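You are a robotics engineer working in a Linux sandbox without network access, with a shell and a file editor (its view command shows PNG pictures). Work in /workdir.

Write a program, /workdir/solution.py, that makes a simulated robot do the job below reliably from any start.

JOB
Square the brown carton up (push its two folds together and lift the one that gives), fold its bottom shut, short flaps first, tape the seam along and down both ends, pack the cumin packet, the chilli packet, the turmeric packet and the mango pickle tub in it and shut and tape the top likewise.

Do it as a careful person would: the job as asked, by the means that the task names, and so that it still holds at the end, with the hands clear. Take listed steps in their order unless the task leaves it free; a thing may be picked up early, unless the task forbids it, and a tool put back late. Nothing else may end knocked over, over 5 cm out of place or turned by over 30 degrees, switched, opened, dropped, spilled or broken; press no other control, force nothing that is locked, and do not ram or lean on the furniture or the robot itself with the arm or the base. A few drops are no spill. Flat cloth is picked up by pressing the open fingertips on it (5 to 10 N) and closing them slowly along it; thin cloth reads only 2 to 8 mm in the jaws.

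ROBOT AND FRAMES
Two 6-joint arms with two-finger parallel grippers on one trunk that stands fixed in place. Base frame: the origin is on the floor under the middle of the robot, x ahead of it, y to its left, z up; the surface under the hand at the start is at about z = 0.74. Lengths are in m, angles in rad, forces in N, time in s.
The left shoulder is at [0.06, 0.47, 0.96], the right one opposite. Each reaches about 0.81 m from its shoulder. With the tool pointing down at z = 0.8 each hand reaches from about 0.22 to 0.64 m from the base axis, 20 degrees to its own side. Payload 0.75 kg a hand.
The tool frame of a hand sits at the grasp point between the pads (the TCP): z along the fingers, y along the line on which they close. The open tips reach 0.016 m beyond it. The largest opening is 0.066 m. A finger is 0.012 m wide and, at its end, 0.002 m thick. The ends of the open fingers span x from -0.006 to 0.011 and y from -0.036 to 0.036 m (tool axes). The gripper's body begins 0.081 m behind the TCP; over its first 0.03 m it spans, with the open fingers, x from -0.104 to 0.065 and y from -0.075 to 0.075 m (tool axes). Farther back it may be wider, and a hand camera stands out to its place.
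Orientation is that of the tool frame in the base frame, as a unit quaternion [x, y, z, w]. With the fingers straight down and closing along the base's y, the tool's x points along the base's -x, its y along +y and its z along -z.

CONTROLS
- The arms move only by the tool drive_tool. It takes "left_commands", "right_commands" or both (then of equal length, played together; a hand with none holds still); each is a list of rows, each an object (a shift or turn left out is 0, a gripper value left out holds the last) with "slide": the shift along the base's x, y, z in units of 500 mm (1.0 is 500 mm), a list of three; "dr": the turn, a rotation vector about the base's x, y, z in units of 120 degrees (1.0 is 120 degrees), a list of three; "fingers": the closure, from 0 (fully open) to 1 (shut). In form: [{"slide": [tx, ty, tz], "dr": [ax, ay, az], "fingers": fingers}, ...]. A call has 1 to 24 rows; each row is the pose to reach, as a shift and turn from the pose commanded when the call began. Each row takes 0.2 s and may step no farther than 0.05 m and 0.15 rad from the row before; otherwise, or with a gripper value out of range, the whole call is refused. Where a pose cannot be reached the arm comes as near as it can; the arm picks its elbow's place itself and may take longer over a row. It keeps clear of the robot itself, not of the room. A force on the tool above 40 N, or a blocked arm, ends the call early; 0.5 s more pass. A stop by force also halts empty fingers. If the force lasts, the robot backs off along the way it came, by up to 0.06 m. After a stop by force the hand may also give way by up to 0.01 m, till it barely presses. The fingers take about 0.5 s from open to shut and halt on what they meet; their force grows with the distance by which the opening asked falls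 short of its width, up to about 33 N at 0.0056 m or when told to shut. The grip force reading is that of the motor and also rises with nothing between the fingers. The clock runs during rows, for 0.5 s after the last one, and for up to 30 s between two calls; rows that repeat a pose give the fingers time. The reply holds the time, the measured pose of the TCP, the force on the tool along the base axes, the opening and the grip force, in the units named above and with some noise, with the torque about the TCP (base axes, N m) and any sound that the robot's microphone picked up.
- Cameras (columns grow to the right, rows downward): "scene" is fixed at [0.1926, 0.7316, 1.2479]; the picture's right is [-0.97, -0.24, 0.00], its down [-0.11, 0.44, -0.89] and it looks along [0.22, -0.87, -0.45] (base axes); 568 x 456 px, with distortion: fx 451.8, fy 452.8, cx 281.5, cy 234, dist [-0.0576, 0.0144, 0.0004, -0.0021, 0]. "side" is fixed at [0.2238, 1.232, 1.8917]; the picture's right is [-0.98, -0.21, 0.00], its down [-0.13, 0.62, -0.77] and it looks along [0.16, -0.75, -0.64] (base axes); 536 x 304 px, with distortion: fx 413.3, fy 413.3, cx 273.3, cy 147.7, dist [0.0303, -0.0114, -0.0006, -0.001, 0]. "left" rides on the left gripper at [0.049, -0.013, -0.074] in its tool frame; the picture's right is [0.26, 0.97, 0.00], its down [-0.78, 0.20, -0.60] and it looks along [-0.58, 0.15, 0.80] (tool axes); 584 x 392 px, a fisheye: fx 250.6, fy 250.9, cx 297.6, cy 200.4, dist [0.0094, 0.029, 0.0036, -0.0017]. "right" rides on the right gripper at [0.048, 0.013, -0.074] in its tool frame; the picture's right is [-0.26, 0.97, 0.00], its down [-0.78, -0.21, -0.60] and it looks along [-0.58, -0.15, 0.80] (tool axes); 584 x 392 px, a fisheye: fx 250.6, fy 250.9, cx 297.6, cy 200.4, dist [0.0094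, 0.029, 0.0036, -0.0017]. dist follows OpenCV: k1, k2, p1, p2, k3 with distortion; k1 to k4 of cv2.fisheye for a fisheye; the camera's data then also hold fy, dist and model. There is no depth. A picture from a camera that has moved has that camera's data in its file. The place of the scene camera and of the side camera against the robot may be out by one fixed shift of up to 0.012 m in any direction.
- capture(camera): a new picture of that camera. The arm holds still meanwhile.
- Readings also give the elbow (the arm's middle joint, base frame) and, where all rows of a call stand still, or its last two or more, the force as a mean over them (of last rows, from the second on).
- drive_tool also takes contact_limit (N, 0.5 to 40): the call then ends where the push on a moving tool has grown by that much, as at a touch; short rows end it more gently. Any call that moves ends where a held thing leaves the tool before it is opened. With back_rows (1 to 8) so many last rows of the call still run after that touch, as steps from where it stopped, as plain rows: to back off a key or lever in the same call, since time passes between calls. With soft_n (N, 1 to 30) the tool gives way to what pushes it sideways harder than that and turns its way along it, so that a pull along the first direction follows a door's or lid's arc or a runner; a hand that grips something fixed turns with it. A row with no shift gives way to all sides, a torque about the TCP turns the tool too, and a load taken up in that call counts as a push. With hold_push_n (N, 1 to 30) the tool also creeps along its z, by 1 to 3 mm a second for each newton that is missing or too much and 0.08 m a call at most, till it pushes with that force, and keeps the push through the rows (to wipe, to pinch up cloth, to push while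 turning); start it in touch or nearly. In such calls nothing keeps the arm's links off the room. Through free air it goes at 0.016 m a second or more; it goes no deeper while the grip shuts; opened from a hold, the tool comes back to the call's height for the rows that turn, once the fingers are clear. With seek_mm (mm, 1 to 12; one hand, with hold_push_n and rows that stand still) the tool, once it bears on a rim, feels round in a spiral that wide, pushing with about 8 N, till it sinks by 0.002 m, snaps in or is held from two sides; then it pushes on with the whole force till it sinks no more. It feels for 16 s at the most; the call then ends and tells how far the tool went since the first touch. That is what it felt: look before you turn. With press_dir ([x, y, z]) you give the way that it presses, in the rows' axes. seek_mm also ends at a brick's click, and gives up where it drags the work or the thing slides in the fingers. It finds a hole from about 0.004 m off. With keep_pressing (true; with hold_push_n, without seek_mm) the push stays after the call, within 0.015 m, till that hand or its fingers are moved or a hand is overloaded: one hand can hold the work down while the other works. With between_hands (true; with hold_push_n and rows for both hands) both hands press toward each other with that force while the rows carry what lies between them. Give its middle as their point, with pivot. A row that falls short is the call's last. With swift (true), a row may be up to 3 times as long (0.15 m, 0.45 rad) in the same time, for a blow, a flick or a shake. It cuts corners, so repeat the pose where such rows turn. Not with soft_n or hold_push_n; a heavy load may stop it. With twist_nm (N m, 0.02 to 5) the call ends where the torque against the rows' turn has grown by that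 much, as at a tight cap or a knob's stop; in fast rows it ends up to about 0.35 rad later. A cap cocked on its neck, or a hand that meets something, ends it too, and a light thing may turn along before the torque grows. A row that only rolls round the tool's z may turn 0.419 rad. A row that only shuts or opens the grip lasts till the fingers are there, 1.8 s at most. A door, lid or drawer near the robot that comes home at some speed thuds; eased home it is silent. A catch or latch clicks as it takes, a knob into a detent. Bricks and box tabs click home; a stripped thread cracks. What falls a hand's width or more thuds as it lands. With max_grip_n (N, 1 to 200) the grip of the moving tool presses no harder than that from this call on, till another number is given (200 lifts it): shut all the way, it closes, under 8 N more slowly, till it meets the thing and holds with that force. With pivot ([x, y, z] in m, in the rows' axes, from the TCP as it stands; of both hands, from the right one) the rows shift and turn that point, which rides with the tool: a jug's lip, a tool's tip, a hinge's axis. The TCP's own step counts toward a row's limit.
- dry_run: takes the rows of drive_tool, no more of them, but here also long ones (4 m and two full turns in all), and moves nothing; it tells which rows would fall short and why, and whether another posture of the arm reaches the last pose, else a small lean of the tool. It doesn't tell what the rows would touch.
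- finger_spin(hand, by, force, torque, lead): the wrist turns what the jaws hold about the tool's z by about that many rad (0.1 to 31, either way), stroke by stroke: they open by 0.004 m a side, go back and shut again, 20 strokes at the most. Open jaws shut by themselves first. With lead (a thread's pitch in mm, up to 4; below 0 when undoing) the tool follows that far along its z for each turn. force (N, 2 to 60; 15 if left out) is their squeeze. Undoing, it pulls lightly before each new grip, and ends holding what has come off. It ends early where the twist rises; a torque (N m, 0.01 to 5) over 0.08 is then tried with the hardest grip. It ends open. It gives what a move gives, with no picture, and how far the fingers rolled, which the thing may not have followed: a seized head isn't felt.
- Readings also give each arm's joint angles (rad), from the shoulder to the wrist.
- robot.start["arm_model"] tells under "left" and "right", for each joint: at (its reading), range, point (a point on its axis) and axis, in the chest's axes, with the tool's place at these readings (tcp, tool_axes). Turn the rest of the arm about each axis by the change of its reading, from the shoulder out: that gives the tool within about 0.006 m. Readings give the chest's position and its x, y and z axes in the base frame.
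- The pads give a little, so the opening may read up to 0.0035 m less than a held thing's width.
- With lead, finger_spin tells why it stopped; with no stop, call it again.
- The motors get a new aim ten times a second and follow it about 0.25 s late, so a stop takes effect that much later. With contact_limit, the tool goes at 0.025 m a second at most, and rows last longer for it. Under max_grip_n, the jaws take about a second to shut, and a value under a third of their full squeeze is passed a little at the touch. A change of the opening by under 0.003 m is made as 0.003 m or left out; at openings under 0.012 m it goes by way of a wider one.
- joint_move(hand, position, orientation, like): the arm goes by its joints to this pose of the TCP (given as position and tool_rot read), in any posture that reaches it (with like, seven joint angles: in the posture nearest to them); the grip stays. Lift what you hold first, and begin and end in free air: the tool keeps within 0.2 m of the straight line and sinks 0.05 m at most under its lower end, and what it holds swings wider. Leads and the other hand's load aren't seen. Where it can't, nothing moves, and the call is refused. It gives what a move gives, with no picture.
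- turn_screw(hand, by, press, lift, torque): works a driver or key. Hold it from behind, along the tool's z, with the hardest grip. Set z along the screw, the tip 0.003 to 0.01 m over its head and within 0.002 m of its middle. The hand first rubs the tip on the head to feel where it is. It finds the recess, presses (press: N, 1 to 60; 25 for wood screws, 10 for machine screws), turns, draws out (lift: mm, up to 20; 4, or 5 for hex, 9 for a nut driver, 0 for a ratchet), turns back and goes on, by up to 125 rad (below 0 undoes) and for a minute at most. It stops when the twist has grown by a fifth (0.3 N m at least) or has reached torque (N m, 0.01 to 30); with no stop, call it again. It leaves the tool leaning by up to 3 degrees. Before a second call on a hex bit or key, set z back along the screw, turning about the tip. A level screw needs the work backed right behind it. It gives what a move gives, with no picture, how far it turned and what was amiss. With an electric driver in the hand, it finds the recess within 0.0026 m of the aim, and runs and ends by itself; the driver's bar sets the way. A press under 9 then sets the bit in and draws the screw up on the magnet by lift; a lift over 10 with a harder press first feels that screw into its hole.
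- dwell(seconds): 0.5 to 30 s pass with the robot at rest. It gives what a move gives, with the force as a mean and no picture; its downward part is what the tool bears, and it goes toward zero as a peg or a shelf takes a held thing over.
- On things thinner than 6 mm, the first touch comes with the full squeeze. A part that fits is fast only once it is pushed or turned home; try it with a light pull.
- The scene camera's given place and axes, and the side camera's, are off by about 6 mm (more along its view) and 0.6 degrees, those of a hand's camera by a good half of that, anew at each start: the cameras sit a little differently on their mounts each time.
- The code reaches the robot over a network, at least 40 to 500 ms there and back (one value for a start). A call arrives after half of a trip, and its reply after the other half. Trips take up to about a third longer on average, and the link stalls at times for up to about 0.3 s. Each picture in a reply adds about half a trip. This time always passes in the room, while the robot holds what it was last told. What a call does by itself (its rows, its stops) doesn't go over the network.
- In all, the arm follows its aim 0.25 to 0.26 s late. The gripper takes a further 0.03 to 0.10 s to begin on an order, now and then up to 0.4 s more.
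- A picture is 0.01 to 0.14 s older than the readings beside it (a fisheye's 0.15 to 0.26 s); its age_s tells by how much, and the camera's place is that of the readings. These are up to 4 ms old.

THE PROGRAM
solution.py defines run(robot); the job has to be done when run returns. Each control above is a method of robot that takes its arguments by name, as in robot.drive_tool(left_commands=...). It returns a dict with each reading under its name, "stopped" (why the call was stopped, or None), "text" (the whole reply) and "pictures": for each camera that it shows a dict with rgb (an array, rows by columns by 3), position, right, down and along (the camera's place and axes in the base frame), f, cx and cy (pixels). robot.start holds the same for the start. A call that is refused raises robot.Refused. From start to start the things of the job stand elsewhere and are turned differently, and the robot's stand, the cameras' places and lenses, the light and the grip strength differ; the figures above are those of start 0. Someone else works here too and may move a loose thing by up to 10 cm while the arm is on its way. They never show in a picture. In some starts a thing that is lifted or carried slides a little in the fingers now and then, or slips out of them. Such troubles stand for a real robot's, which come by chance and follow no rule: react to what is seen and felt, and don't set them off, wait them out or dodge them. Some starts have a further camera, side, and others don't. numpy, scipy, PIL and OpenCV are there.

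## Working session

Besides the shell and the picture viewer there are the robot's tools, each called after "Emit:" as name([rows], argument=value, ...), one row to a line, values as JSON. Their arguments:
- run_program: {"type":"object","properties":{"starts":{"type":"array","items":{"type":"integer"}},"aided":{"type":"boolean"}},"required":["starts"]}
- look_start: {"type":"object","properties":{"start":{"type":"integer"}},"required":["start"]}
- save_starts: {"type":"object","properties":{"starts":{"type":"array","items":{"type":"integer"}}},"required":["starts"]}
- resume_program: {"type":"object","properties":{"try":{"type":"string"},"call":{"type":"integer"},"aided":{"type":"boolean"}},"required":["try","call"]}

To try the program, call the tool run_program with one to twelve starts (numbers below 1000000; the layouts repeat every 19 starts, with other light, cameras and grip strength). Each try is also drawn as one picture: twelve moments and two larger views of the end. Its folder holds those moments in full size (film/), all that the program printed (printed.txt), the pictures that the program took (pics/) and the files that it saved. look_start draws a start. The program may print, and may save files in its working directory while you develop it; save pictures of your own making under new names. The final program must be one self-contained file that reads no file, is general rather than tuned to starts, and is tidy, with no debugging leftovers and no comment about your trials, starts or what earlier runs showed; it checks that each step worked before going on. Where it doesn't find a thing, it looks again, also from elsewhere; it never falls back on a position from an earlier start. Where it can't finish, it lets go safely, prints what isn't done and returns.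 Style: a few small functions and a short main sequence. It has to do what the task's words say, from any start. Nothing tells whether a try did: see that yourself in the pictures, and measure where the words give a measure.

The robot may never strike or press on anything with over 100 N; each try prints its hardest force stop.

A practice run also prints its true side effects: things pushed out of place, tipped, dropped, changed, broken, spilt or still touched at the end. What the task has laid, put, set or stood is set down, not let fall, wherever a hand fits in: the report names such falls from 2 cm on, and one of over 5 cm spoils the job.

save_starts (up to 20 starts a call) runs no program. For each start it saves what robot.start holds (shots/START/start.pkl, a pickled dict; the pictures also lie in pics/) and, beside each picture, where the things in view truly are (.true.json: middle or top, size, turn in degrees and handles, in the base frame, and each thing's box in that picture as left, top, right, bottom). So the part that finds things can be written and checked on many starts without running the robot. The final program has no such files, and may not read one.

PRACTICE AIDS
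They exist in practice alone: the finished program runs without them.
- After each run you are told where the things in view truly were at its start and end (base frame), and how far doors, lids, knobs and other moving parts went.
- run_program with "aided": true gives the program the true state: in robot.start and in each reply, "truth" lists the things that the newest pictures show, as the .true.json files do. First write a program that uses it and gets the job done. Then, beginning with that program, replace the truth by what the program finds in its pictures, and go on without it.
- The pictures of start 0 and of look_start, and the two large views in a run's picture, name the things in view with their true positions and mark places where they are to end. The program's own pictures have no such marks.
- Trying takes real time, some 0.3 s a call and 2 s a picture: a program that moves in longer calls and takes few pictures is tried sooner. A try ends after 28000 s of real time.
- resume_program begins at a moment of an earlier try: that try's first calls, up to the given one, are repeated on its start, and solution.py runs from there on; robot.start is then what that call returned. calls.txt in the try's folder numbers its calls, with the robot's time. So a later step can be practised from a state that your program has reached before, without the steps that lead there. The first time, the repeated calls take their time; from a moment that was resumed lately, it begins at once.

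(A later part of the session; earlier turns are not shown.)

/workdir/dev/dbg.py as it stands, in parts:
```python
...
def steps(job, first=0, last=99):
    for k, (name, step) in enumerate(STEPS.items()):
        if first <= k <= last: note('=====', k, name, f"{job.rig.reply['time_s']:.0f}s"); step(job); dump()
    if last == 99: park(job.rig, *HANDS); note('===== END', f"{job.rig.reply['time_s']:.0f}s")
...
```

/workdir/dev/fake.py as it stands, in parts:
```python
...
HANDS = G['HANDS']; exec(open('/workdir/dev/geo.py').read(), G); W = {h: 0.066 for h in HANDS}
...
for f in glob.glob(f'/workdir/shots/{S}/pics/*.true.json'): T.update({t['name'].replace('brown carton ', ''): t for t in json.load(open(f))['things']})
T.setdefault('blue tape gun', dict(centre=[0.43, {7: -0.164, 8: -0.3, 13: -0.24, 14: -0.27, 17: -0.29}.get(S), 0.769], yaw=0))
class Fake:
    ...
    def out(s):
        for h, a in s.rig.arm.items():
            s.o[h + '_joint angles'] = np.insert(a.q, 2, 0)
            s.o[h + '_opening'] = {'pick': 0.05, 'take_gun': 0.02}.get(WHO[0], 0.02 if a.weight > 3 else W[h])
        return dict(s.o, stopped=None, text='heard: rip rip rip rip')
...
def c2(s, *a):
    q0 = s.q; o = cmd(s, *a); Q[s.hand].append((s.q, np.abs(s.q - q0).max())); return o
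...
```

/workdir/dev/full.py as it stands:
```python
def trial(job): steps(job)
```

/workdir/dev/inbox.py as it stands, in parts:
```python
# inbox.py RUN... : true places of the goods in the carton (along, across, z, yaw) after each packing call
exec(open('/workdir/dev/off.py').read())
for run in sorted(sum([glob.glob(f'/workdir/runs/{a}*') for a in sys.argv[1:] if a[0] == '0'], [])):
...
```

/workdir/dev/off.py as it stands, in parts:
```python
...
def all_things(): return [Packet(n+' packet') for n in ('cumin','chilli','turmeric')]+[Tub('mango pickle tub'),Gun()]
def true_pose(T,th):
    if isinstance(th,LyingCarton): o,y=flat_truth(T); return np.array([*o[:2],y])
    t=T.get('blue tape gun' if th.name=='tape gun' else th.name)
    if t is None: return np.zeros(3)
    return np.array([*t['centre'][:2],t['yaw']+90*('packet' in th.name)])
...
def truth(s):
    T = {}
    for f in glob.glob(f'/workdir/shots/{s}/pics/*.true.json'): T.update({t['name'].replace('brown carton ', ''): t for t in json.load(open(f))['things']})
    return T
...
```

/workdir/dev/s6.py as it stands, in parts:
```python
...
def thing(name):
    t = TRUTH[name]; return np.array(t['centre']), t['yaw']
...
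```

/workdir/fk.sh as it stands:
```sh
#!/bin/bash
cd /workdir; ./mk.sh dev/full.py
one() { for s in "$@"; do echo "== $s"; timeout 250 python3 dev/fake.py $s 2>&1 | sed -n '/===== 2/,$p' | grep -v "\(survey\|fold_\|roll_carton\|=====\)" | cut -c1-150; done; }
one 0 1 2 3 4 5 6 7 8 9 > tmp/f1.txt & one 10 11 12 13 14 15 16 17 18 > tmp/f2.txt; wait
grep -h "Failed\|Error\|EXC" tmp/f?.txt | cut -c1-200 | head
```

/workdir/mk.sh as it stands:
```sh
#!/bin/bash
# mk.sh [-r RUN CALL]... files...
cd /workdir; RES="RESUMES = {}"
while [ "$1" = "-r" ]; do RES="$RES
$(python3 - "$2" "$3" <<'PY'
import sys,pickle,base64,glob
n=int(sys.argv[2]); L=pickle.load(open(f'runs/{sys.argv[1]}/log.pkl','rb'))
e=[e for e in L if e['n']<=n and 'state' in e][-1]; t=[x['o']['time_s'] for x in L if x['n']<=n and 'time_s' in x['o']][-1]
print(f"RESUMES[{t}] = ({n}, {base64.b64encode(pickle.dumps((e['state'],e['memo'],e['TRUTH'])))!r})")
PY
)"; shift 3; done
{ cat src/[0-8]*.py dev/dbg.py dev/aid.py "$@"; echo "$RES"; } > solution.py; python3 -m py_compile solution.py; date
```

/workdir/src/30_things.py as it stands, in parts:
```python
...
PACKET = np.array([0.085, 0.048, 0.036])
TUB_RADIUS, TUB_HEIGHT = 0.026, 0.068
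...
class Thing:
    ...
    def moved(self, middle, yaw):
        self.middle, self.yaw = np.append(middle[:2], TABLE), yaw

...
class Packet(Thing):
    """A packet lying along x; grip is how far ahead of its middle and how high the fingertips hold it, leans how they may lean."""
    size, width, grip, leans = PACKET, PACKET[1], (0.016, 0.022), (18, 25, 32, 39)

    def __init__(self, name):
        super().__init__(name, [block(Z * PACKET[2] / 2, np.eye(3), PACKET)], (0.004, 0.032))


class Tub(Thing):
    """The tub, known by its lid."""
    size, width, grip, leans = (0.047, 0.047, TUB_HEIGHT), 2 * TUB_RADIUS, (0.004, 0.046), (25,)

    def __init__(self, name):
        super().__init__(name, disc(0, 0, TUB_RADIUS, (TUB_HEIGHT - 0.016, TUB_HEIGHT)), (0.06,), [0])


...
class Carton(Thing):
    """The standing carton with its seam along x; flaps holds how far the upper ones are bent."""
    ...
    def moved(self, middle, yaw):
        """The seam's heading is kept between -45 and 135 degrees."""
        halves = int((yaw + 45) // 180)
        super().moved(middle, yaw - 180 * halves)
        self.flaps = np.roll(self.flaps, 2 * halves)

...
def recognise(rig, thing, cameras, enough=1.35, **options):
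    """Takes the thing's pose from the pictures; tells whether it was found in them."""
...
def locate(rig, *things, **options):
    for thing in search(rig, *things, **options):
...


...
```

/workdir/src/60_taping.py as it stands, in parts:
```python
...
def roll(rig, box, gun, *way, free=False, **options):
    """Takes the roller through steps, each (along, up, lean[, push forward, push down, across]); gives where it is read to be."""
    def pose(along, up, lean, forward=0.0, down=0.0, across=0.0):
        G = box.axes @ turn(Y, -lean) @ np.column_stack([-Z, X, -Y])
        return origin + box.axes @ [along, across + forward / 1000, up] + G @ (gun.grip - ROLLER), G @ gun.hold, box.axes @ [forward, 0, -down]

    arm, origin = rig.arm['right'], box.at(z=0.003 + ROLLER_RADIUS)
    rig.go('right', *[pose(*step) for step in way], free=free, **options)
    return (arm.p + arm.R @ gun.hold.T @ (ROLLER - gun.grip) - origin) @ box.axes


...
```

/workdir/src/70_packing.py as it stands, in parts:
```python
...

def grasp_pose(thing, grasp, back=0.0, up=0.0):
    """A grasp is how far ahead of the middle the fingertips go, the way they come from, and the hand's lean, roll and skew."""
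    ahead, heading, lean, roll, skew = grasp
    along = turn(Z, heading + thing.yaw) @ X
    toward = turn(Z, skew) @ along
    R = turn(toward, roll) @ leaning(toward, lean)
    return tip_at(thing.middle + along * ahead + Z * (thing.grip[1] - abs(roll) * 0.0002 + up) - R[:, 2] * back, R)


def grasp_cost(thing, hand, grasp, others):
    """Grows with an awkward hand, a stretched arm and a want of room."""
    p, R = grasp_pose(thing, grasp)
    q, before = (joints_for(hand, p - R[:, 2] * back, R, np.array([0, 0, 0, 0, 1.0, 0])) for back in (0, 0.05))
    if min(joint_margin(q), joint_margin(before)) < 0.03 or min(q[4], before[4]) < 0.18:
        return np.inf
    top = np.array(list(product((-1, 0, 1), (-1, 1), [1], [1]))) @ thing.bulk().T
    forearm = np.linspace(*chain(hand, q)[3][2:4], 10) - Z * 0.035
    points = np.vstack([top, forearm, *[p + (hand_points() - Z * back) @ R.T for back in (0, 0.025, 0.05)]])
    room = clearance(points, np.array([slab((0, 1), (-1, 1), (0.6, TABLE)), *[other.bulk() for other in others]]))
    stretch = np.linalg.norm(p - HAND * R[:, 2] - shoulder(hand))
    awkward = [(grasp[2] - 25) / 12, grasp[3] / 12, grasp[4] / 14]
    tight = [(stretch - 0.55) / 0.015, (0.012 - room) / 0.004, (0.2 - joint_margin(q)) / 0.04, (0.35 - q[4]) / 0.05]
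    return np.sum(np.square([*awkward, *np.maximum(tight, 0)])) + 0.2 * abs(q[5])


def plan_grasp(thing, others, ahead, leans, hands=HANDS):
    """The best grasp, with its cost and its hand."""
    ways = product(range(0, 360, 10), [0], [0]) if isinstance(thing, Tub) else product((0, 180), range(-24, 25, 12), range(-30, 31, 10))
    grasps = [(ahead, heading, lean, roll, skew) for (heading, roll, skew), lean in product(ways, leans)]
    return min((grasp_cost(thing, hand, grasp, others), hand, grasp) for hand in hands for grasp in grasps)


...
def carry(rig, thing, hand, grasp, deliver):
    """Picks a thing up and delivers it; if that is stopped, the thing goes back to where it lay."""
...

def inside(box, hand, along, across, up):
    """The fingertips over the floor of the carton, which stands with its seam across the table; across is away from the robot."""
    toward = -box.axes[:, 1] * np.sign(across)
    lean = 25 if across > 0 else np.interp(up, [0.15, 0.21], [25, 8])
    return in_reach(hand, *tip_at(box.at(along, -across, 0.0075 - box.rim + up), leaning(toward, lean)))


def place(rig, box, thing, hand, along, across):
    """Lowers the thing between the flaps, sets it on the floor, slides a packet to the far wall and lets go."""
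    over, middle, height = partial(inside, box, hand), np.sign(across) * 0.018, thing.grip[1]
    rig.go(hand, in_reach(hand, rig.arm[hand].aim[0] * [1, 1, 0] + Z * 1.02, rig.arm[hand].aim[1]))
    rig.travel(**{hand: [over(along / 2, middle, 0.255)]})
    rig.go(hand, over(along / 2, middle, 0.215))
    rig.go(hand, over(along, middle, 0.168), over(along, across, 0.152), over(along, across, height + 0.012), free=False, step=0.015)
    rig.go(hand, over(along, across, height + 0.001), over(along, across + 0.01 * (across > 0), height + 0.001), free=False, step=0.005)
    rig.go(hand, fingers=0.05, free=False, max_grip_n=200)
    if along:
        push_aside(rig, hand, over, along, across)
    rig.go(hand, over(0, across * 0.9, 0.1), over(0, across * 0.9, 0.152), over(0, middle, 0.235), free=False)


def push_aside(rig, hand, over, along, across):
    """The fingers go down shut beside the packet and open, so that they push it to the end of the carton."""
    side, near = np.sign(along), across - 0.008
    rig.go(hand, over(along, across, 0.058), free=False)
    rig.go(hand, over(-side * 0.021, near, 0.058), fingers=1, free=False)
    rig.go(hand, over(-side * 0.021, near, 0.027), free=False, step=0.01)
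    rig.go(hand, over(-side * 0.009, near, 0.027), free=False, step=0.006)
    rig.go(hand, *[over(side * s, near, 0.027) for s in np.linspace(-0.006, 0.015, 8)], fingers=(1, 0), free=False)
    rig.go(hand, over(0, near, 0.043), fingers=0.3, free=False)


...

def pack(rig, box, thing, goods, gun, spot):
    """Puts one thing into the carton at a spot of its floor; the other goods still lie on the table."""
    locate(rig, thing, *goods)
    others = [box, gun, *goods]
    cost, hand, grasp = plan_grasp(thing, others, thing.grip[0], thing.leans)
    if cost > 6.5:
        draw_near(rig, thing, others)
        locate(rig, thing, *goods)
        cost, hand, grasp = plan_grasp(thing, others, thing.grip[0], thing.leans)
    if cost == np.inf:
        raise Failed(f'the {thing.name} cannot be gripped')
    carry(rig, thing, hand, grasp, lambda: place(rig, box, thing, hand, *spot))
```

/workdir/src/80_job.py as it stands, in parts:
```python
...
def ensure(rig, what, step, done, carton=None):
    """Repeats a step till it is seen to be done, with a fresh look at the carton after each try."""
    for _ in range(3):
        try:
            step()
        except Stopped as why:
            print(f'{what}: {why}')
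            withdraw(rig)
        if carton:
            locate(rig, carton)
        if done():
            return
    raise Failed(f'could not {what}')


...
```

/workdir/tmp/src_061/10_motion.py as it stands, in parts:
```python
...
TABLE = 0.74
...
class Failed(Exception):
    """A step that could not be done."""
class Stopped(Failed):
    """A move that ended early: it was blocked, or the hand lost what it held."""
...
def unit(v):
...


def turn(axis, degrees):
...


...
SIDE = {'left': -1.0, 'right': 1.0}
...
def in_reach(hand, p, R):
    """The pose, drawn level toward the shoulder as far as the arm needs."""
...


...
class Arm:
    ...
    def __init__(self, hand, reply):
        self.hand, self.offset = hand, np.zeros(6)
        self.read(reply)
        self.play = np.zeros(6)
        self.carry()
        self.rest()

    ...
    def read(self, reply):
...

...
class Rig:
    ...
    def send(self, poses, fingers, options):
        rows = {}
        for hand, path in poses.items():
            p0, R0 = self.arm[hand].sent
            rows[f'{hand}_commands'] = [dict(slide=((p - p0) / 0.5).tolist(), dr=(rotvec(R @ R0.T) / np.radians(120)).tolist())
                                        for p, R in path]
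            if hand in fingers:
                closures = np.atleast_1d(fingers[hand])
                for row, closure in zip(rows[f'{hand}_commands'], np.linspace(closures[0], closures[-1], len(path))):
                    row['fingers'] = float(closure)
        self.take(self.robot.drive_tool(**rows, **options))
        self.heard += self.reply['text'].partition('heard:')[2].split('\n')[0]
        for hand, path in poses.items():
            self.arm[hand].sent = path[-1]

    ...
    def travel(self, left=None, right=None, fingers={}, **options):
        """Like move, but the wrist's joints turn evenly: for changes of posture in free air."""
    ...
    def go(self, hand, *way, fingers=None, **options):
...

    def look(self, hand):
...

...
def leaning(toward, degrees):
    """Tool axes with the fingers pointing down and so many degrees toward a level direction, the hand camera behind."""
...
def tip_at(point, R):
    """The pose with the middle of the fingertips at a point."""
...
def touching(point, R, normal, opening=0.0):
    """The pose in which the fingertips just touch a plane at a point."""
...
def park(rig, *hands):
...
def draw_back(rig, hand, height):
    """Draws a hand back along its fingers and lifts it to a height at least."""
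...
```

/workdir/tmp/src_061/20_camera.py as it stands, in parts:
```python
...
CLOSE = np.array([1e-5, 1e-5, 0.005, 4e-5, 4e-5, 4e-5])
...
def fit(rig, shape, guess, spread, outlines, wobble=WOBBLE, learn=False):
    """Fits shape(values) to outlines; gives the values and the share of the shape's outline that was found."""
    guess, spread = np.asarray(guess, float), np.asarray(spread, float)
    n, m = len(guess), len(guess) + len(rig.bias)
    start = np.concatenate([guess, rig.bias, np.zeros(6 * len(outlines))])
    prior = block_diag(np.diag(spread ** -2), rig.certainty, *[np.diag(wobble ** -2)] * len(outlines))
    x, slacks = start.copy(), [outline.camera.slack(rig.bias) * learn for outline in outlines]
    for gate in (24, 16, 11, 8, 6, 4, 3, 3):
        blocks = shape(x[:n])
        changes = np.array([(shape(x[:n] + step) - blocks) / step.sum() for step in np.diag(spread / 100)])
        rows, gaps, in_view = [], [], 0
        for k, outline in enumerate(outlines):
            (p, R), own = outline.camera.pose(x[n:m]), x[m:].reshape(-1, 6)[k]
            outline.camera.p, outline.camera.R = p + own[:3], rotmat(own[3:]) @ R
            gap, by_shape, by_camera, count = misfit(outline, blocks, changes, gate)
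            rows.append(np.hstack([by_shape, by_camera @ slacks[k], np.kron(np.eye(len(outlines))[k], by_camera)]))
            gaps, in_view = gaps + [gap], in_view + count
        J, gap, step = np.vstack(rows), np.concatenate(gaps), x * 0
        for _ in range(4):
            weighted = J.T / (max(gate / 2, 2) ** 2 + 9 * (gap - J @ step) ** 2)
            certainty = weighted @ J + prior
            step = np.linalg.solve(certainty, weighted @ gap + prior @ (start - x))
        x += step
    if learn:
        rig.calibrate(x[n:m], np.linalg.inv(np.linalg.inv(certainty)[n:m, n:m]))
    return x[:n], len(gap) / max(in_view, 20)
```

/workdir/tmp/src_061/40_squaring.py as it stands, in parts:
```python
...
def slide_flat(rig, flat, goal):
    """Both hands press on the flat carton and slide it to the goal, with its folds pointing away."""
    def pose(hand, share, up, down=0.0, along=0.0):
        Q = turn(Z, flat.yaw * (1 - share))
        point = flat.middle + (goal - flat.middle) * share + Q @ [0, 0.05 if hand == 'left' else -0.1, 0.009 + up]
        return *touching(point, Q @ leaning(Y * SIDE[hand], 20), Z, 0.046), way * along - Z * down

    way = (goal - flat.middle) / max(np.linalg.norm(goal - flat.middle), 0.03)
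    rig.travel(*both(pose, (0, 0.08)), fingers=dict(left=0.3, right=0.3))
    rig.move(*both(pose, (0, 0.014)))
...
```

```bash
cd /workdir; python3 - <<'E'
def sub(f, a, b):
    s=open('src/'+f).read(); assert s.count(a)==1,(f,a,s.count(a)); open('src/'+f,'w').write(s.replace(a,b))
sub('60_taping.py', "        return origin + box.axes @ [along, across + forward / 1000, up] + G", "        drift = max(along, 0) * 0.08 - forward / 1000\n        return origin + box.axes @ [along, across - drift, up] + G")
sub('60_taping.py', '''gives where it is read to be."""''', '''gives where it is read to be.

    The arm drifts sideways where it pushes and where it is far out."""''')
sub('30_things.py', '''    """A packet lying along x; grip is how far ahead of its middle and how high the fingertips hold it, leans how they may lean."""
    size, width, grip, leans = PACKET, PACKET[1], (0.016, 0.022), (18, 25, 32, 39)
''', '''    """A packet lying along x, held with the fingertips at a height. A grasp is how far ahead of the middle they go,
    the way they come from, and the hand's lean, roll and skew."""
    size, width, height = PACKET, PACKET[1], 0.022
    grasps = list(product([0.016], (0, 180), (18, 25, 32, 39), (-12, 0, 12), (-10, 0, 10)))
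''')
sub('30_things.py', "    size, width, grip, leans = (0.047, 0.047, TUB_HEIGHT), 2 * TUB_RADIUS, (0.004, 0.046), (25,)\n",
 "    size, width, height = (0.047, 0.047, TUB_HEIGHT), 2 * TUB_RADIUS, 0.046\n    grasps = list(product([0.004], range(0, 360, 10), [25], [0], [0]))\n")
s=open('src/70_packing.py').read()
a=s.index('def grasp_pose('); b=s.index('def grasp_cost')
s=s[:a]+'''def grasp_pose(thing, grasp, back=0.0, up=0.0):
    """A slanted hand is shifted so that its fingers pass the thing's upper edges with equal room."""
    ahead, heading, lean, roll, skew = grasp
    along = turn(Z, heading + thing.yaw) @ X
    toward, side = turn(Z, skew) @ along, np.cross(Z, along)
    R = turn(toward, roll) @ leaning(toward, lean)
    point = thing.middle + along * ahead + side * (side @ R[:, 2]) * 0.008 + Z * (thing.height - abs(roll) * 0.0002 + up)
    return tip_at(point - R[:, 2] * back, R)


'''+s[b:]
a=s.index('def plan_grasp('); b=s.index('def inside')
s=s[:a]+'''def plan_grasp(thing, others, grasps, hands=HANDS):
    """The best of the grasps, with its cost and its hand."""
    return min((grasp_cost(thing, hand, grasp, others), hand, grasp) for hand in hands for grasp in grasps)


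def approach(rig, thing, hand, grasp):
    """Takes the open hand close to the thing and aims anew from there."""
    park(rig, HANDS[hand == 'left'])
    rig.travel(**{hand: [in_reach(hand, *grasp_pose(thing, grasp, 0.05, 0.17))]}, fingers={hand: 0})
    rig.go(hand, grasp_pose(thing, grasp, 0.05, 0.04), grasp_pose(thing, grasp, 0.05))
    middle, yaw = thing.middle, thing.yaw
    if not recognise(rig, thing, [rig.look(hand)], 1.1, wobble=CLOSE) or np.linalg.norm(thing.middle - middle) > 0.025:
        raise Stopped(f'the {thing.name} is not where it was')
    thing.yaw = yaw if isinstance(thing, Tub) else yaw + (thing.yaw - yaw + 90) % 180 - 90


def holds(rig, thing, hand):
    return -0.016 < rig.arm[hand].opening - thing.width < 0.006


def grip(rig, thing, hand, grasp):
    arm = rig.arm[hand]
    rig.go(hand, grasp_pose(thing, grasp, 0.04))
    rig.go(hand, grasp_pose(thing, grasp), step=0.012)
    if arm.p[2] > arm.aim[0][2] + 0.009:
        raise Stopped(f'a finger came down on the {thing.name}')
    rig.go(hand, fingers=1, free=False, max_grip_n=15)
    if not holds(rig, thing, hand):
        raise Stopped(f'the {thing.name} was missed')


def let_go(rig, thing, hand, grasp, up=0.0):
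    rig.go(hand, fingers=0, free=False, max_grip_n=200)
    rig.go(hand, grasp_pose(thing, grasp, 0.03, up + 0.02), in_reach(hand, *grasp_pose(thing, grasp, 0.03, 0.2)), free=False)


def plan_slide(thing, others):
    """A hand, and the places and grasps on the way along which it slides the thing to where it can be taken well."""
    def stage(share, first, x, y):
        there = copy(thing)
        there.moved(thing.middle + ([x, y, TABLE] - thing.middle) * share, thing.yaw)
        return there, (0, first[1], first[2] + (25 - first[2]) * share * isinstance(thing, Packet), 0, 0)

    plain, plans = [grasp for grasp in thing.grasps if grasp[2:] == (25, 0, 0)], []
    firsts = [plan_grasp(thing, others, list(product([0], range(0, 360, 10), range(18, 61, 7), [0], [0])), [hand]) for hand in HANDS]
    for x, y in product((0.49, 0.51, 0.53, 0.55), thing.middle[1] + np.linspace(-0.18, 0.18, 19)):
        after = plan_grasp(stage(1, plain[0], x, y)[0], others, plain)[0] + 15 * np.linalg.norm([x, y, TABLE] - thing.middle)
        for cost, hand, first in firsts if after < 50 else ():
            way = [stage(share, first, x, y) for share in np.linspace(0, 1, 5)]
            plans.append((after + np.mean([grasp_cost(there, hand, grasp, others) for there, grasp in way]), hand, first, x, y))
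    cost, hand, *plan = min(plans, default=(np.inf, None))
    if cost == np.inf:
        raise Failed(f'the {thing.name} is out of reach')
    return hand, lambda share: stage(share, *plan)


def draw_near(rig, thing, others):
    """Slides a thing that lies awkwardly: the tub in the grip, a packet under the pressing fingertips."""
    hand, stage = plan_slide(thing, others)
    grasp = stage(0)[1]
    approach(rig, thing, hand, grasp)
    way = [stage(share) for share in np.linspace(0, 1, 5)]
    if isinstance(thing, Tub):
        up = 0.0
        grip(rig, thing, hand, grasp)
        rig.go(hand, *[grasp_pose(*step, up=0.004) for step in way], grasp_pose(*way[-1]), free=False, step=0.012)
    else:
        up, pull = thing.size[2] - thing.height + 0.004, unit(way[-1][0].middle - thing.middle) * 3
        rig.go(hand, grasp_pose(thing, grasp, 0, up + 0.015), fingers=0.65)
        rig.go(hand, (*grasp_pose(thing, grasp, 0, up), -Z * 6), free=False, step=0.006)
        rig.go(hand, *[(*grasp_pose(*step, up=up), pull - Z * 6) for step in way[1:]], free=False, step=0.012)
        rig.go(hand, grasp_pose(*way[-1], up=up + 0.025), free=False)
    let_go(rig, way[-1][0], hand, way[-1][1], up)
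    thing.moved(way[-1][0].middle, thing.yaw)


'''+s[b:]
s=s.replace("thing.grip[1]","thing.height")
s=s.replace("""    rig.go(hand, over(along, middle, 0.168), over(along, across, 0.152), over(along, across, height + 0.012), free=False, step=0.015)
    rig.go(hand, over(along, across, height + 0.001),""","""    rig.go(hand, over(along, middle, 0.168), over(along, across, 0.152), over(along, across, 0.07), free=across > 0, step=0.015)
    rig.go(hand, over(along, across, height + 0.012), free=False, step=0.015)
    rig.go(hand, over(along, across, height + 0.001),""")
s=s.replace("rig.go(hand, over(-side * 0.021, near, 0.058), fingers=1, free=False)","rig.go(hand, over(-side * 0.021, near, 0.058), fingers=1)").replace("near, 0.027)","near, 0.024)")
a=s.index('def pack(rig')
s=s[:a]+'''def carry(rig, box, thing, hand, grasp, spot):
    """Lifts the gripped thing into the carton; if that is stopped, it goes back to where it lay."""
    try:
        rig.go(hand, grasp_pose(thing, grasp, 0, 0.03), step=0.012)
        rig.go(hand, in_reach(hand, *grasp_pose(thing, grasp, 0.03, 0.12)))
        if not holds(rig, thing, hand):
            raise Stopped(f'the {thing.name} slipped')
        place(rig, box, thing, hand, *spot)
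    except Failed:
        if rig.arm[hand].shut and holds(rig, thing, hand):
            draw_back(rig, hand, 1.02)
            rig.travel(**{hand: [in_reach(hand, *grasp_pose(thing, grasp, 0, up)) for up in (0.24, 0.12)]})
            rig.go(hand, grasp_pose(thing, grasp, 0, 0.02), grasp_pose(thing, grasp), free=False, step=0.012)
            let_go(rig, thing, hand, grasp)
        raise


def pack(rig, box, thing, goods, gun, spot):
    """Puts one thing into the carton at a spot of its floor; the other goods still lie on the table."""
    others = [box, gun, *goods]
    for slides_left in (2, 1, 0):
        locate(rig, thing, *goods)
        cost, hand, grasp = plan_grasp(thing, others, thing.grasps)
        if cost < (12, 8, 5)[slides_left]:
            approach(rig, thing, hand, grasp)
            grip(rig, thing, hand, grasp)
            return carry(rig, box, thing, hand, grasp, spot)
        if slides_left:
            draw_near(rig, thing, others)
    raise Stopped(f'the {thing.name} lies too awkwardly')


'''
open('src/70_packing.py','w').write(s)
sub('10_motion.py', "        self.hand, self.offset = hand, np.zeros(6)\n", "        self.hand, self.offset, self.shut = hand, np.zeros(6), False\n")
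sub('10_motion.py', "                closures = np.atleast_1d(fingers[hand])\n", "                closures = np.atleast_1d(fingers[hand])\n                self.arm[hand].shut = closures[-1] == 1\n")
E
sed -i "s/{'pick': 0.05,/{'grip': 0.05, 'carry': 0.05,/" dev/fake.py; sed -n 70,100p dev/fake.py
cat > dev/plans.py <<'E'
# plans.py : the packing plans on all layouts
exec(open('/workdir/dev/off.py').read()); import time
for S in range(19):
    T=truth(S); T.setdefault('blue tape gun', dict(centre=[0.43, {7: -0.164, 8: -0.3, 13: -0.24, 14: -0.27, 17: -0.29}.get(S), 0.769], yaw=0))
    A=all_things()
    for th in A: tp=true_pose(T,th); th.moved(tp[:2]+[0.005,0],tp[2])
    A[4].middle[1]-=0.03; box=Carton(np.array([0.315,0,TABLE]),90,True); s=f'{S}:'
    for k in range(4):
        th=A[k]; others=[box,A[4],*A[k+1:4]]; c,h,g=plan_grasp(th,others,th.grasps); s+=f' | {c:.0f}{h[0]}'
        if c>=5:
            t0=time.time()
            try: hand,stage=plan_slide(th,others)
            except Failed: s+=' FAIL'; continue
            way=[stage(x) for x in np.linspace(0,1,5)]; c2=plan_grasp(way[-1][0],others,th.grasps)
            s+=f" {hand[0]} l{way[0][1][2]:.0f} {np.int32(th.middle[:2]*1000).tolist()}>{np.int32(way[-1][0].middle[:2]*1000).tolist()} c{[int(min(99,grasp_cost(a,hand,b,others))) for a,b in way[::2]]} {c2[0]:.0f}{c2[1][0]}".replace(', ',',')
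    print(s)
print(time.time()-t0)
E
python3 dev/plans.py
```

```text
        if m < 0.1 or d > 0.3 or b < 0.2 or w > 0.59 or len(sys.argv) > 2:
            line += f" {h[0]} m{m:.2f} d{d:.2f} b{b:.2f} w{w:.3f} {np.round(q[-1], 1).tolist()}".replace(', ', ','); bad = True
    worst = {}; job = G['JOB'][0]; OB = {}
    if job.home is not None and s.arm['right'].weight == 0 and WHO[0] not in ('take_gun', 'put_gun'): OB.update(G['put'](G['GUNB'], job.gun.middle + [0, 0, 0.029], job.gun.axes))
    if job.box is not None and WHO[0] in ('survey', 'park', 'take_gun', 'put_gun', 'is_packed', 'is_taped', 'pick', 'draw_near') or job.box is not None and sys._getframe(1).f_code.co_name == 'travel' and WHO[0] != 'roll_carton':
        OB.update({f'box{i}': b for i, b in enumerate(job.box.blocks())})
    for i in range(0, max(len(v) for v in Q.values()), 2):
        B = {}
        for h in HANDS:
            q = Q[h][i][0] if Q[h] else q0[h]; B[h] = G['arm_blocks'](h, q, W[h])
            if h == 'right' and s.arm[h].weight > 3:
                p, R = G['chain'](h, q)[:2]; Rg = R @ G['HOLD'].T; B[h].update(G['put'](G['GUNB'], p - Rg @ G['GRIP'], Rg))
        cand = {'LR': G['bdist'](B['left'], B['right'])}
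        for h in paths:
            own = {k: v for k, v in B[h].items() if k != 'upper'}
            cand[h[0]] = G['bdist']({k: v for k, v in own.items() if k[:2] not in ('f0', 'f1', 'pl', 'ro')}, G['ROOM'])
            if OB: cand[h[0] + 'o'] = G['bdist'](own, OB)
        for kk, v in cand.items(): worst[kk] = min(worst.get(kk, v), v)
    for kk, v in worst.items():
        if v[0] < (0.025 if kk == 'LR' else 0.012): line += f" [{kk} {v[0]*1000:.0f} {v[1]}/{v[2]}]"; bad = True
    if bad: print(WHO[0], line, flush=True)
Rig.follow = f2; G['say'] = lambda *a: None; G['note'] = lambda *a: print(*a) if 'EXC' in str(a[0]) or 'File' in str(a[0]) or '==' in str(a[0]) else None; G['dump'] = lambda: 0
G['run'](F); print('end', F.o['time_s'], 'calls', G['NCALL'][0], 'pics', F.pics)
0: | 1l | 6l l l32 [581,49]>[550,129] c[0,0,0] 0l | 9r r l32 [567,-57]>[530,-76] c[3,2,15] 1r | 0r
1: | 1l | 8l l l39 [590,37]>[530,97] c[1,0,0] 0l | 17r l l53 [590,-47]>[530,93] c[26,1,0] 0l | 0r
2: | 0l | 6l l l32 [590,87]>[550,107] c[0,0,0] 0l | 12l l l39 [573,4]>[530,84] c[2,0,0] 0l | 0r
3: | 4l | 24l l l46 [617,40]>[550,120] c[4,0,0] 0l | 34r r l46 [617,-37]>[550,-97] c[4,0,0] 0r | 15r r l32 [645,-130]>[550,-130] c[1,0,0] 0r
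4: | 0l | 7l l l32 [571,27]>[530,107] c[1,0,0] 0l | 2r | 2r
5: | 3l | 5l | infl r l39 [591,-29]>[530,-108] c[1,0,0] 1r | 0r
6: | 2l | 2l | infl l l46 [594,6]>[530,86] c[5,0,0] 0l | 0l
7: | 6l l l25 [665,272]>[550,292] c[0,0,0] 0l | 0l | infl l l46 [641,65]>[550,145] c[5,0,0] 0l | 21r r l39 [638,-111]>[550,-51] c[1,2,6] 0r
8: | 4l | 31r l l46 [590,-13]>[530,87] c[8,0,0] 0l | 2r | 4r
9: | 7l l l39 [657,127]>[550,167] c[1,0,0] 0l | 3l | infl r l46 [637,-64]>[550,-124] c[10,0,0] 0r | 17r r l39 [659,-153]>[550,-72] c[1,1,7] 0r
10: | 0l | 9l l l39 [581,23]>[530,82] c[1,0,0] 0l | 4r | 0r
11: | 4l | 9l l l39 [590,37]>[530,97] c[1,0,0] 0l | 3r | 1r
12: | 24l l l32 [636,127]>[550,167] c[0,0,0] 0l | 8l l l39 [590,37]>[530,97] c[1,0,0] 0l | infl r l39 [629,-52]>[530,8] c[18,4,8] 2l | 0r
13: | 2l | 3l | 11l l l39 [559,-8]>[530,92] c[1,0,0] 0l | 0r
14: | 5l | infl l l46 [624,48]>[550,128] c[4,0,0] 0l | 38r r l46 [612,-45]>[530,-105] c[15,2,0] 0r | 5r r l32 [628,-122]>[550,-122] c[0,0,0] 0r
15: | 1l | 8l l l39 [590,37]>[530,97] c[1,0,0] 0l | 14r r l39 [611,-46]>[550,-106] c[2,0,0] 0r | 1r
16: | 7l l l39 [649,117]>[550,137] c[1,0,0] 0l | 8l l l39 [590,37]>[530,97] c[1,0,0] 0l | 17r r l46 [611,-37]>[550,-97] c[4,0,0] 0r | 4r
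17: | 9l l l32 [611,120]>[530,140] c[0,0,0] 0l | 8l l l39 [590,37]>[530,97] c[1,0,0] 0l | 6r r l39 [590,-47]>[530,-86] c[1,0,0] 0r | 19r r l39 [646,-127]>[550,-67] c[1,1,6] 0r
18: | 5l l l25 [583,107]>[530,166] c[0,0,0] 0l | 20r r l46 [590,-13]>[530,-73] c[3,0,0] 1r | 5r | 1r
0.8915214538574219
```

```bash
cd /workdir; sed -i "s/'is_packed', 'is_taped', 'pick', 'draw_near')/'is_packed', 'seam_is_taped', 'ends_are_taped', 'approach', 'grip', 'let_go', 'carry', 'draw_near')/" dev/fake.py; (./fk.sh > tmp/fk.txt 2>&1 &); f() { awk -v a=$2 -v b=$3 '/^#/{n=substr($1,2)+0; if(n>=a&&n<=b) print}' runs/062_start$1/say.txt | cut -c1-190; }; sed -n '1,/===== 1/p' runs/062_start214/note.txt | cut -c1-130; f 214 36 62 | grep -v survey | sed -E 's/[LR]\[[^]]*\]//g'; sed -n '/===== 2/,/===== 3/p' runs/062_start214/note.txt | cut -c1-110;  python3 dev/tp.py 062_start214 062_start218 | sed -E 's/m\([^)]*\)//g' | cut -c1-600
```

```text
#0 ===== 0 square the carton up 0s
#3 carton ok [0.77, 0.98] [350,79,14] vs expected [0,-21,14] err [4,0,0]  2 
#31 calibrated [0.35, 0.08, 14.047, 2.404] 0.97 [-3,-3,-1,0,0,0,0,-1,0,0,-1,-2] [2,2,-2,0,0,0,-1,0,0,3,-1,-2]
#34 tape ok [0.49, 1.0] [422,-271,4] vs expected [-28,-271,4] err [7,2,3]   
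#42 carton ok [0.9, 0.98] [339,83,7] vs expected [4,-1,7] err [4,5,0]  3 
#50 carton ok [0.89, 0.99] [342,81,4] vs expected [7,-3,4] err [4,5,0]  3 
#58 carton ok [0.89, 0.99] [336,82,3] vs expected [1,-2,3] err [4,4,1]  3 
#69 wedge_under  stopped in row 3 (right hand): the force on the tool passed its limit at 40 N (the readings are from after the st
#75 carton ok [0.93, 0.97] [341,83,-1] vs expected [4,1,-3] err [7,3,-1]  3 
#110 carton ok [0.87, 0.96] [340,96,-1] vs expected [-1,13,0] err [5,5,0]  87 
#122 carton ok [0.7, 0.93] [327,92,89] vs expected [-8,8,-1] err [11,1,2] [0,0,0,0]  
#122 ===== 1 fold the bottom shut 177s
#36 56s slide_flat  e[-1,0,1] 0d F[2,-2,3] o46  e[-1,0,-1] 0d F[2,1,3] o46 C[346,79,742] -76 0   
#37 57s slide_flat  e[-3,2,1] 0d F[-4,6,24] o45  e[-2,-1,4] 0d F[-6,-9,24] o45 C[346,79,742] -76 0   
#38 59s slide_flat  e[-5,-1,1] 1d F[-8,9,21] o46  e[16,-7,4] 1d F[14,1,9] o45 C[340,76,742] -80 0   
#39 60s slide_flat  e[0,1,-1] 1d F[-3,1,-6] o46  e[-4,2,0] 1d F[0,0,-6] o46 C[335,78,742] -83 0   
#43 66s slide_flat  e[-1,-2,0] 0d F[-7,5,1] o46  e[2,-1,1] 0d F[-6,-9,2] o46 C[335,78,742] -83 0   
#44 66s slide_flat  e[0,2,1] 0d F[1,-3,3] o46  e[1,-1,-3] 0d F[0,2,3] o46 C[335,78,742] -83 0   
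#45 68s slide_flat  e[-2,5,1] 1d F[-10,12,30] o45  e[0,-3,3] 0d F[-5,-8,22] o46 C[335,79,742] -83 0   
#46 69s slide_flat  e[2,1,2] 1d F[-13,14,26] o45  e[15,-8,4] 1d F[9,-2,7] o45 C[339,75,742] -86 0   
#47 70s slide_flat  e[2,1,0] 0d F[0,0,-6] o46  e[-6,5,0] 1d F[0,0,-5] o46 C[338,76,742] -86 0   
#51 76s slide_flat  e[-1,0,-1] 1d F[-6,5,2] o46  e[2,0,0] 1d F[-7,-8,2] o46 C[338,76,742] -86 0   
#52 77s slide_flat  e[0,1,-1] 0d F[0,-2,3] o46  e[-1,-2,-2] 1d F[-2,-1,4] o46 C[338,76,742] -86 0   
#53 78s slide_flat  e[-1,3,1] 1d F[-5,7,24] o45  e[0,-2,4] 0d F[-9,-12,22] o45 C[338,76,742] -86 0   
#54 79s slide_flat  e[0,2,1] 1d F[-1,3,16] o46  e[14,-6,4] 2d F[10,2,7] o46 C[338,76,742] -86 0   
#55 80s slide_flat  e[0,0,2] 0d F[-2,1,-7] o46  e[-3,4,1] 0d F[1,0,-6] o46 C[332,78,742] -88 0   
#59 88s wedge_under  e[-2,-2,-1] 0d F[3,-1,4] o0  e[-2,-2,-5] 1d F[1,1,5] o0 C[332,78,742] -88 0   
#60 89s wedge_under  e[1,-1,1] 0d F[-6,1,5] o0  e[-2,-1,0] 1d F[-6,-2,5] o0 C[332,78,742] -88 0   
#61 90s feel_down  e[2,-1,1] 0d F[-3,1,4] o0  e[2,1,0] 0d F[-5,-2,4] o0 C[332,78,742] -88 0   
#62 91s feel_down  e[0,0,-1] 0d F[-4,2,6] o0  e[3,2,2] 1d F[-4,-3,5] o0 C[332,78,742] -88 0   
#168 ===== 2 tape the bottom 282s
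#171 tape ok [0.78, 0.91] [420,-271,2] vs expected [-1,-1,-2]    
#175 tape ok [0.86, 0.78] [417,-271,1] vs expected [-3,0,-1] err [2,2,0]   
#186 SIGHT 0.81 seen [-2,2,-5] true [1,0,-4] roller err [-2,0,10]
#189 tape_far_end  rip, rip 
#193 SIGHT 1.0 seen [0,0,-1] true [1,-2,-4] roller err [-2,0,0]
#198 tape_near_end  snap, rip, rip, rip rip, rip 
#200 tape_near_end  rip, rip 
#201 tape_near_end  snap 
#213 carton ok [0.95, 0.93] [324,2,-20] vs expected [0,8,0] err [6,4,-1] [90,90,90,90]  
#216 tape ok [0.79, 0.9] [424,-301,4] vs expected [2,0,0]    
#220 tape ok [0.91, 0.6] [423,-302,4] vs expected [-1,-1,-1] err [4,2,1]   
#231 SIGHT 0.67 seen [-3,2,-3] true [1,1,-5] roller err [-2,0,12]
#237 SIGHT 0.84 seen [1,-7,-4] true [3,-1,-6] roller err [6,0,3]
#240 tape_far_end  rip, rip 
#241 tape_far_end  rip 
#243 tape_far_end  rip, rip 
#244 SIGHT 1.0 seen [3,-1,-6] true [2,-4,-6] roller err [-2,0,-1]
#249 tape_near_end  rip, rip, rip, rip rip, rip 
#251 tape_near_end  rip 
#252 tape_near_end  rip, snap 
#264 carton ok [0.96, 0.91] [324,4,-19] vs expected [0,2,1] err [6,4,0] [90,90,90,90]  
#266 seam_is_taped True
#266   contrast [0.69, 0.72, 0.69, 0.65, 0.67, 0.69, 0.72]
#269 ends_are_taped True
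#269   contrast [1.19, 1.16, 0.41, 0.35]
#269 ===== 3 turn the carton over 498s
062_start214
#185(20,25)t(15,29,-2)l-0c-5o2 #187(18,-70)t(18,-76,-15)l-9c-5o2 #188(12,-66)t(15,-66,-14)l-8c-5o2 #189(-3,-22)t(1,-25,-12)l-4c-5o2rr #190(-5,-12)t(-1,-10,-17)l-4c-5o2 #191(-18,-2)t(-28,2,-21)l-6c-5o2 #192(-75,-4)t(-67,1,-18)l4c-5o2 #198(-6,-0)t(-3,-8,0)l56c-5o2SNAPrrrrr #199(5,-20)t(2,-23,-0)l61c-5o2 #200(-2,-56)t(-0,-63,-3)l63c-4o2rr #201(28,-52)t(38,-57,0)l36c-4o2SNAP
#230(20,25)t(17,30,-5)l0c-4o2 #232(18,-70)t(21,-73,-18)l-8c-4o2 #233(12,-66)t(13,-67,-20)l-8c-4o2 #234(-3,-22)t(1,-22,-23)l-4c-5o2 #235(20,-22)t(26,-20,-22)l-7c-4o2 #236(20,23)t(18,24,-28)l0c-4o2 #238(19,-61)t(25,-60,-7)l-7c-4o2 #239(13,-57)t(16,-65,-10)l-7c-4o2 #240(-2,-13)t(1,-17,-10)l-1c-5o3rr #241(-4,-3)t(-28,6,-14)l-9c-4o2r #242(-17,7)t(-26,10,-13)l-6c-4o2 #243(-75,5)t(-72,0,-8)l3c-4o2rr #249(-4,1)t(-5,-7,-7)l56c-5o2rrrrrr #250(7,-19)t(5,-18,-9)l61c-4o2 #251(-0,-55)t(1,-60,-14)l63c-3o2r #252(29,-51)t(39,-54,-8)l37c-3o2rSNAP
062_start218
#153(20,25)t(18,22,-25)l-0c-1o2 #155(19,-63)t(22,-71,-1)l-9c-1o2 #156(13,-59)t(10,-65,-5)l-9c-1o2 #157(-2,-15)t(1,-23,-7)l-2c-1o3 #158(21,-15)t(24,-19,-15)l-8c-1o2 #159(20,30)t(20,22,-18)l1c-1o2 #161(20,-57)t(23,-69,-1)l-8c-1o2 #162(14,-53)t(12,-66,2)l-8c-1o2 #164(-3,1)t(-9,-4,-10)l-4c-1o3 #165(-17,11)t(-28,2,-12)l-6c-1o2 #166(-76,9)t(-69,0,-8)l3c-1o2rr #172(6,8)t(0,-10,1)l56c-1o2rrrr #173(18,-13)t(6,-24,-0)l61c-1o2 #174(11,-50)t(1,-75,-11)l59c-1o3rr #175(37,-41)t(49,-61,-2)l33c-1o3SNAP
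```

```bash
cd /workdir; f() { awk -v a=$2 -v b=$3 '/^#/{n=substr($1,2)+0; if(n>=a&&n<=b) print}' runs/062_start$1/say.txt | cut -c1-170; }; f 214 63 69 | sed -E 's/L\[[^R]*o[0-9]+ R/R/'; f 214 80 92 | sed -E 's/L\[[^R]*o[0-9]+ R/R/'; grep -c slide_flat runs/06[12]*/say.txt | awk -F: '{printf "%d ", $2/5}'; echo; grep -h "wedge_under R" runs/06[12]*/say.txt | awk '{print $7}' | sed -E 's/F\[//; s/\]//' | awk -F, '{if($2<-22||$3>25)print}' | tr '\n' ' '; cat tmp/fk.txt
```

```text
#63 91s feel_down R[348,-196,761] e[4,2,3] 1d F[-6,-2,6] o0 C[332,78,742] -88 0   
#64 92s feel_down R[348,-196,758] e[5,2,3] 1d F[-5,-3,5] o0 C[332,78,742] -88 0   
#65 93s feel_down R[348,-196,755] e[6,3,4] 1d F[-3,-2,9] o0 C[332,78,742] -88 0   
#66 94s wedge_under R[348,-196,761] e[6,3,4] 1d F[4,4,-7] o0 C[332,78,742] -88 0   
#67 95s wedge_under R[348,-192,760] e[5,3,3] 1d F[-6,-5,4] o0 C[332,78,742] -88 0   
#68 96s wedge_under R[348,-184,758] e[1,-5,1] 1d F[-10,-15,14] o0 C[332,78,742] -88 0   
#69 97s wedge_under R[348,-176,758] e[3,-11,1] 2d F[-6,-11,13] o0 C[332,78,742] -88 0   stopped in row 3 (right hand): the force on the tool passed its limit at 40 N (the
#80 116s feel_down R[338,-195,761] e[5,1,1] 1d F[-2,-2,5] o0 C[334,80,742] -90 0   
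#81 117s feel_down R[338,-195,758] e[6,1,2] 1d F[-3,-2,4] o0 C[334,80,742] -90 0   
#82 118s feel_down R[338,-195,755] e[6,1,4] 1d F[-4,-6,14] o0 C[334,80,742] -90 0   
#83 118s wedge_under R[338,-195,761] e[5,1,2] 1d F[5,2,-8] o0 C[334,80,742] -90 0   
#84 119s wedge_under R[338,-191,760] e[3,2,2] 1d F[-4,-4,5] o0 C[334,80,742] -90 0   
#85 120s wedge_under R[338,-183,759] e[0,-3,0] 0d F[-9,-11,10] o0 C[334,80,742] -90 0   
#86 122s wedge_under R[338,-175,760] e[0,0,0] 1d F[-6,-4,4] o0 C[334,89,742] -89 0   
#87 123s wedge_under R[338,-167,760] e[2,-5,-1] 0d F[-5,-8,4] o0 C[335,92,742] -90 0   
#88 124s wedge_under R[338,-159,761] e[6,-9,-2] 1d F[-5,-13,6] o0 C[335,95,742] -90 0   
#89 125s square_up R[344,-168,759] e[-2,0,0] 1d F[0,-18,7] o0 C[335,95,742] -90 0   
#90 126s square_up R[344,-166,780] e[-2,0,-1] 1d F[5,-17,-8] o0 C[335,95,742] -90 0 lw=8  
#91 128s square_up R[344,-159,805] e[-1,0,-1] 1d F[-2,-23,-3] o0 C[335,95,742] -90 0 lw=19  
#92 129s square_up R[344,-141,840] e[1,3,6] 1d F[-1,-18,2] o0 C[335,95,742] -90 0 lw=37  
1 1 1 2 1 1 1 1 1 1 1 3 1 1 1 1 1 1 
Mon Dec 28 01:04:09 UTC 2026
```

```bash
cd /workdir; python3 - <<'E'
def sub(f, a, b):
    s=open('src/'+f).read(); assert s.count(a)==1,(f,a,s.count(a)); open('src/'+f,'w').write(s.replace(a,b))
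sub('40_squaring.py', '''    def pose(hand, share, up, down=0.0, along=0.0):
        Q = turn(Z, flat.yaw * (1 - share))
        point = flat.middle + (goal - flat.middle) * share + Q @ [0, 0.05 if hand == 'left' else -0.1, 0.009 + up]
        return *touching(point, Q @ leaning(Y * SIDE[hand], 20), Z, 0.046), way * along - Z * down

    way = (goal - flat.middle) / max(np.linalg.norm(goal - flat.middle), 0.03)
''','''    def spot(hand, share):
        return flat.middle + (goal - flat.middle) * share + turn(Z, flat.yaw * (1 - share)) @ [0, 0.05 if hand == 'left' else -0.1, 0.009]

    def pose(hand, share, up, down=0.0, along=0.0):
        R, way = turn(Z, flat.yaw * (1 - share)) @ leaning(Y * SIDE[hand], 20), spot(hand, 1) - spot(hand, 0)
        return *touching(spot(hand, share) + Z * up, R, Z, 0.046), way / max(np.linalg.norm(way), 0.02) * along - Z * down

''')
sub('80_job.py', "for _ in range(3):", "for _ in range(4):")
E
sleep 100; cat tmp/fk.txt; grep -v "^end" tmp/f1.txt | cut -c1-110 | head -70
```

```text
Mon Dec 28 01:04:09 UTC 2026
== 0
== 1
== 2
== 3
== 4
== 5
```

```bash
cd /workdir; sleep 45; cat tmp/f1.txt tmp/f2.txt | cut -c1-120 | head -40; timeout 100 python3 dev/fake.py 3 2>&1 | tail -12 | cut -c1-200
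```

```text
== 0
end 877.8000000000019 calls 349 pics 93
== 1
end 880.2000000000018 calls 350 pics 93
== 2
end 876.4000000000018 calls 350 pics 93
== 3
end 904.8000000000022 calls 359 pics 96
== 4
end 853.8000000000017 calls 339 pics 90
== 5
end 862.0000000000018 calls 339 pics 90
== 6
end 860.6000000000016 calls 339 pics 90
== 7
end 879.6000000000018 calls 348 pics 93
== 8
== 10
end 857.6000000000018 calls 339 pics 90
== 11
end 860.2000000000018 calls 340 pics 90
== 12
let_go #240 586s [ro 10 body/box2]
end 899.000000000002 calls 359 pics 96
== 13
end 861.8000000000018 calls 340 pics 90
== 14
end 885.200000000002 calls 349 pics 93
== 15
end 882.0000000000018 calls 350 pics 93
== 16
end 876.000000000002 calls 350 pics 93
== 17
end 924.0000000000019 calls 368 pics 99
== 18
roll_carton #51 129s [ro 5 motor/handle]
roll_carton #52 130s [ro 11 motor/handle]
roll_carton #57 140s [ro 12 d405/roll]
===== 1 fold the bottom shut 146s
===== 2 tape the bottom 257s
===== 3 turn the carton over 369s
roll_carton #148 395s [l 10 body/table] [r 10 body/table] [ro 10 motor/handle]
===== 4 pack the goods 407s
===== 5 fold the top shut 676s
===== 6 tape the top 785s
===== END 905s
end 904.8000000000022 calls 359 pics 96
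```

```bash
cd /workdir; pkill -f fake.py; pkill -f fk.sh; cat > dev/p4.py <<'E'
def trial(job): steps(job, 4, 4)
E
./mk.sh -r 062_start212 208 -r 062_start218 210 -r 062_start216 201 dev/p4.py
```

```text
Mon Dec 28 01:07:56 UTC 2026
```

Emit:
resume_program(try="062_start212", call=208, aided=true)

```text
start 212: the program ran to its end; ended at 417 s after 7 calls; force stops 0; side effects: none; picture: runs/063_start212/film.png
truly, at the start (base frame, m): brown carton middle [0.395, 0.065, 0.742], turned -116.0 degrees; cumin packet middle [0.609, 0.124, 0.758], turned -64.0 degrees; brown carton inside top [0.354, 0.084, 0.818], turned -116.0 degrees; chilli packet middle [0.612, 0.04, 0.758], turned -90.0 degrees; turmeric packet middle [0.612, -0.037, 0.758], turned -84.0 degrees; mango pickle tub middle [0.64, -0.13, 0.774], turned 52.0 degrees; brown carton back wall middle [0.329, -0.07, 0.751], turned to 178.0 degrees (shut 90.0, open 0.0); brown carton back top flap middle [0.409, -0.109, 0.751], turned to 0.0 degrees (shut 90.0, open 0.0); brown carton left bottom flap middle [0.331, 0.129, 0.748], turned to 0.0 degrees (shut 90.0, open 0.0); brown carton front bottom flap middle [0.315, 0.103, 0.742], turned to 0.0 degrees (shut 90.0, open 0.0); brown carton back bottom flap middle [0.249, -0.032, 0.751], turned to 0.0 degrees (shut 90.0, open 0.0); brown carton right bottom flap middle [0.24, -0.06, 0.744], turned to -0.0 degrees (shut 90.0, open 0.0); blue tape gun middle [0.421, -0.26, 0.769], turned 4.0 degrees; brown carton left wall middle [0.408, 0.092, 0.748], turned to 2.0 degrees (shut 90.0, open 0.0); brown carton front top flap middle [0.475, 0.026, 0.742], turned to 0.0 degrees (shut 90.0, open 0.0); brown carton left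 top flap middle [0.484, 0.055, 0.748], turned to 0.0 degrees (shut 90.0, open 0.0)
truly, at the end (base frame, m): brown carton middle [0.324, 0.119, 0.792], turned 1.0 degrees; cumin packet middle [0.609, 0.124, 0.758], turned -64.0 degrees; brown carton inside top [0.326, 0.042, 0.748], turned 1.0 degrees; chilli packet middle [0.612, 0.04, 0.758], turned -90.0 degrees; turmeric packet middle [0.612, -0.037, 0.758], turned -84.0 degrees; mango pickle tub middle [0.64, -0.13, 0.774], turned 52.0 degrees; brown carton back top flap middle [0.334, -0.034, 0.881], turned to -0.1 degrees (shut 90.0, open 0.0); brown carton right top flap middle [0.436, 0.045, 0.877], turned to 0.0 degrees (shut 90.0, open 0.0); brown carton front top flap middle [0.324, 0.118, 0.881], turned to 1.2 degrees (shut 90.0, open 0.0); brown carton left top flap middle [0.222, 0.04, 0.877], turned to -0.0 degrees (shut 90.0, open 0.0); brown carton back wall middle [0.334, -0.034, 0.792], turned to 92.6 degrees (shut 90.0, open 0.0); brown carton right wall middle [0.436, 0.045, 0.792], turned to 87.4 degrees (shut 90.0, open 0.0); brown carton right bottom flap middle [0.398, 0.042, 0.746], turned to 89.9 degrees (shut 90.0, open 0.0); brown carton back bottom flap middle [0.333, 0.004, 0.742], turned to 90.1 degrees (shut 90.0, open 0.0); brown carton left wall middle [0.222, 0.04, 0.792], turned to 87.4 degrees (shut 90.0, open 0.0); brown carton front bottom flap middle [0.325, 0.081, 0.742], turned to 90.2 degrees (shut 90.0, open 0.0)
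truly, parts that move: brown carton back wall turns from 90 (shut) to 0 (open) degrees: 178 at the start, 45 to 178 on the way, 92.6 at the end; brown carton back top flap turns from 90 (shut) to 0 (open) degrees: 0 at the start, -0.4 to 2 on the way, -0.1 at the end; brown carton left bottom flap turns from 90 (shut) to 0 (open) degrees: 0 at the start, 0 to 128.9 on the way, 89.9 at the end; brown carton front bottom flap turns from 90 (shut) to 0 (open) degrees: 0 at the start, -1.5 to 90.3 on the way, 90.2 at the end; brown carton back bottom flap turns from 90 (shut) to 0 (open) degrees: 0 at the start, -1.5 to 90.3 on the way, 90.1 at the end; brown carton right bottom flap turns from 90 (shut) to 0 (open) degrees: -0 at the start, -0 to 133 on the way, 89.9 at the end; brown carton left wall turns from 90 (shut) to 0 (open) degrees: 2 at the start, 2 to 135 on the way, 87.4 at the end; brown carton front top flap turns from 90 (shut) to 0 (open) degrees: 0 at the start, -0.4 to 3.1 on the way, 1.2 at the end
Failed('the left hand cannot reach [0.382 0.    1.036]')
```

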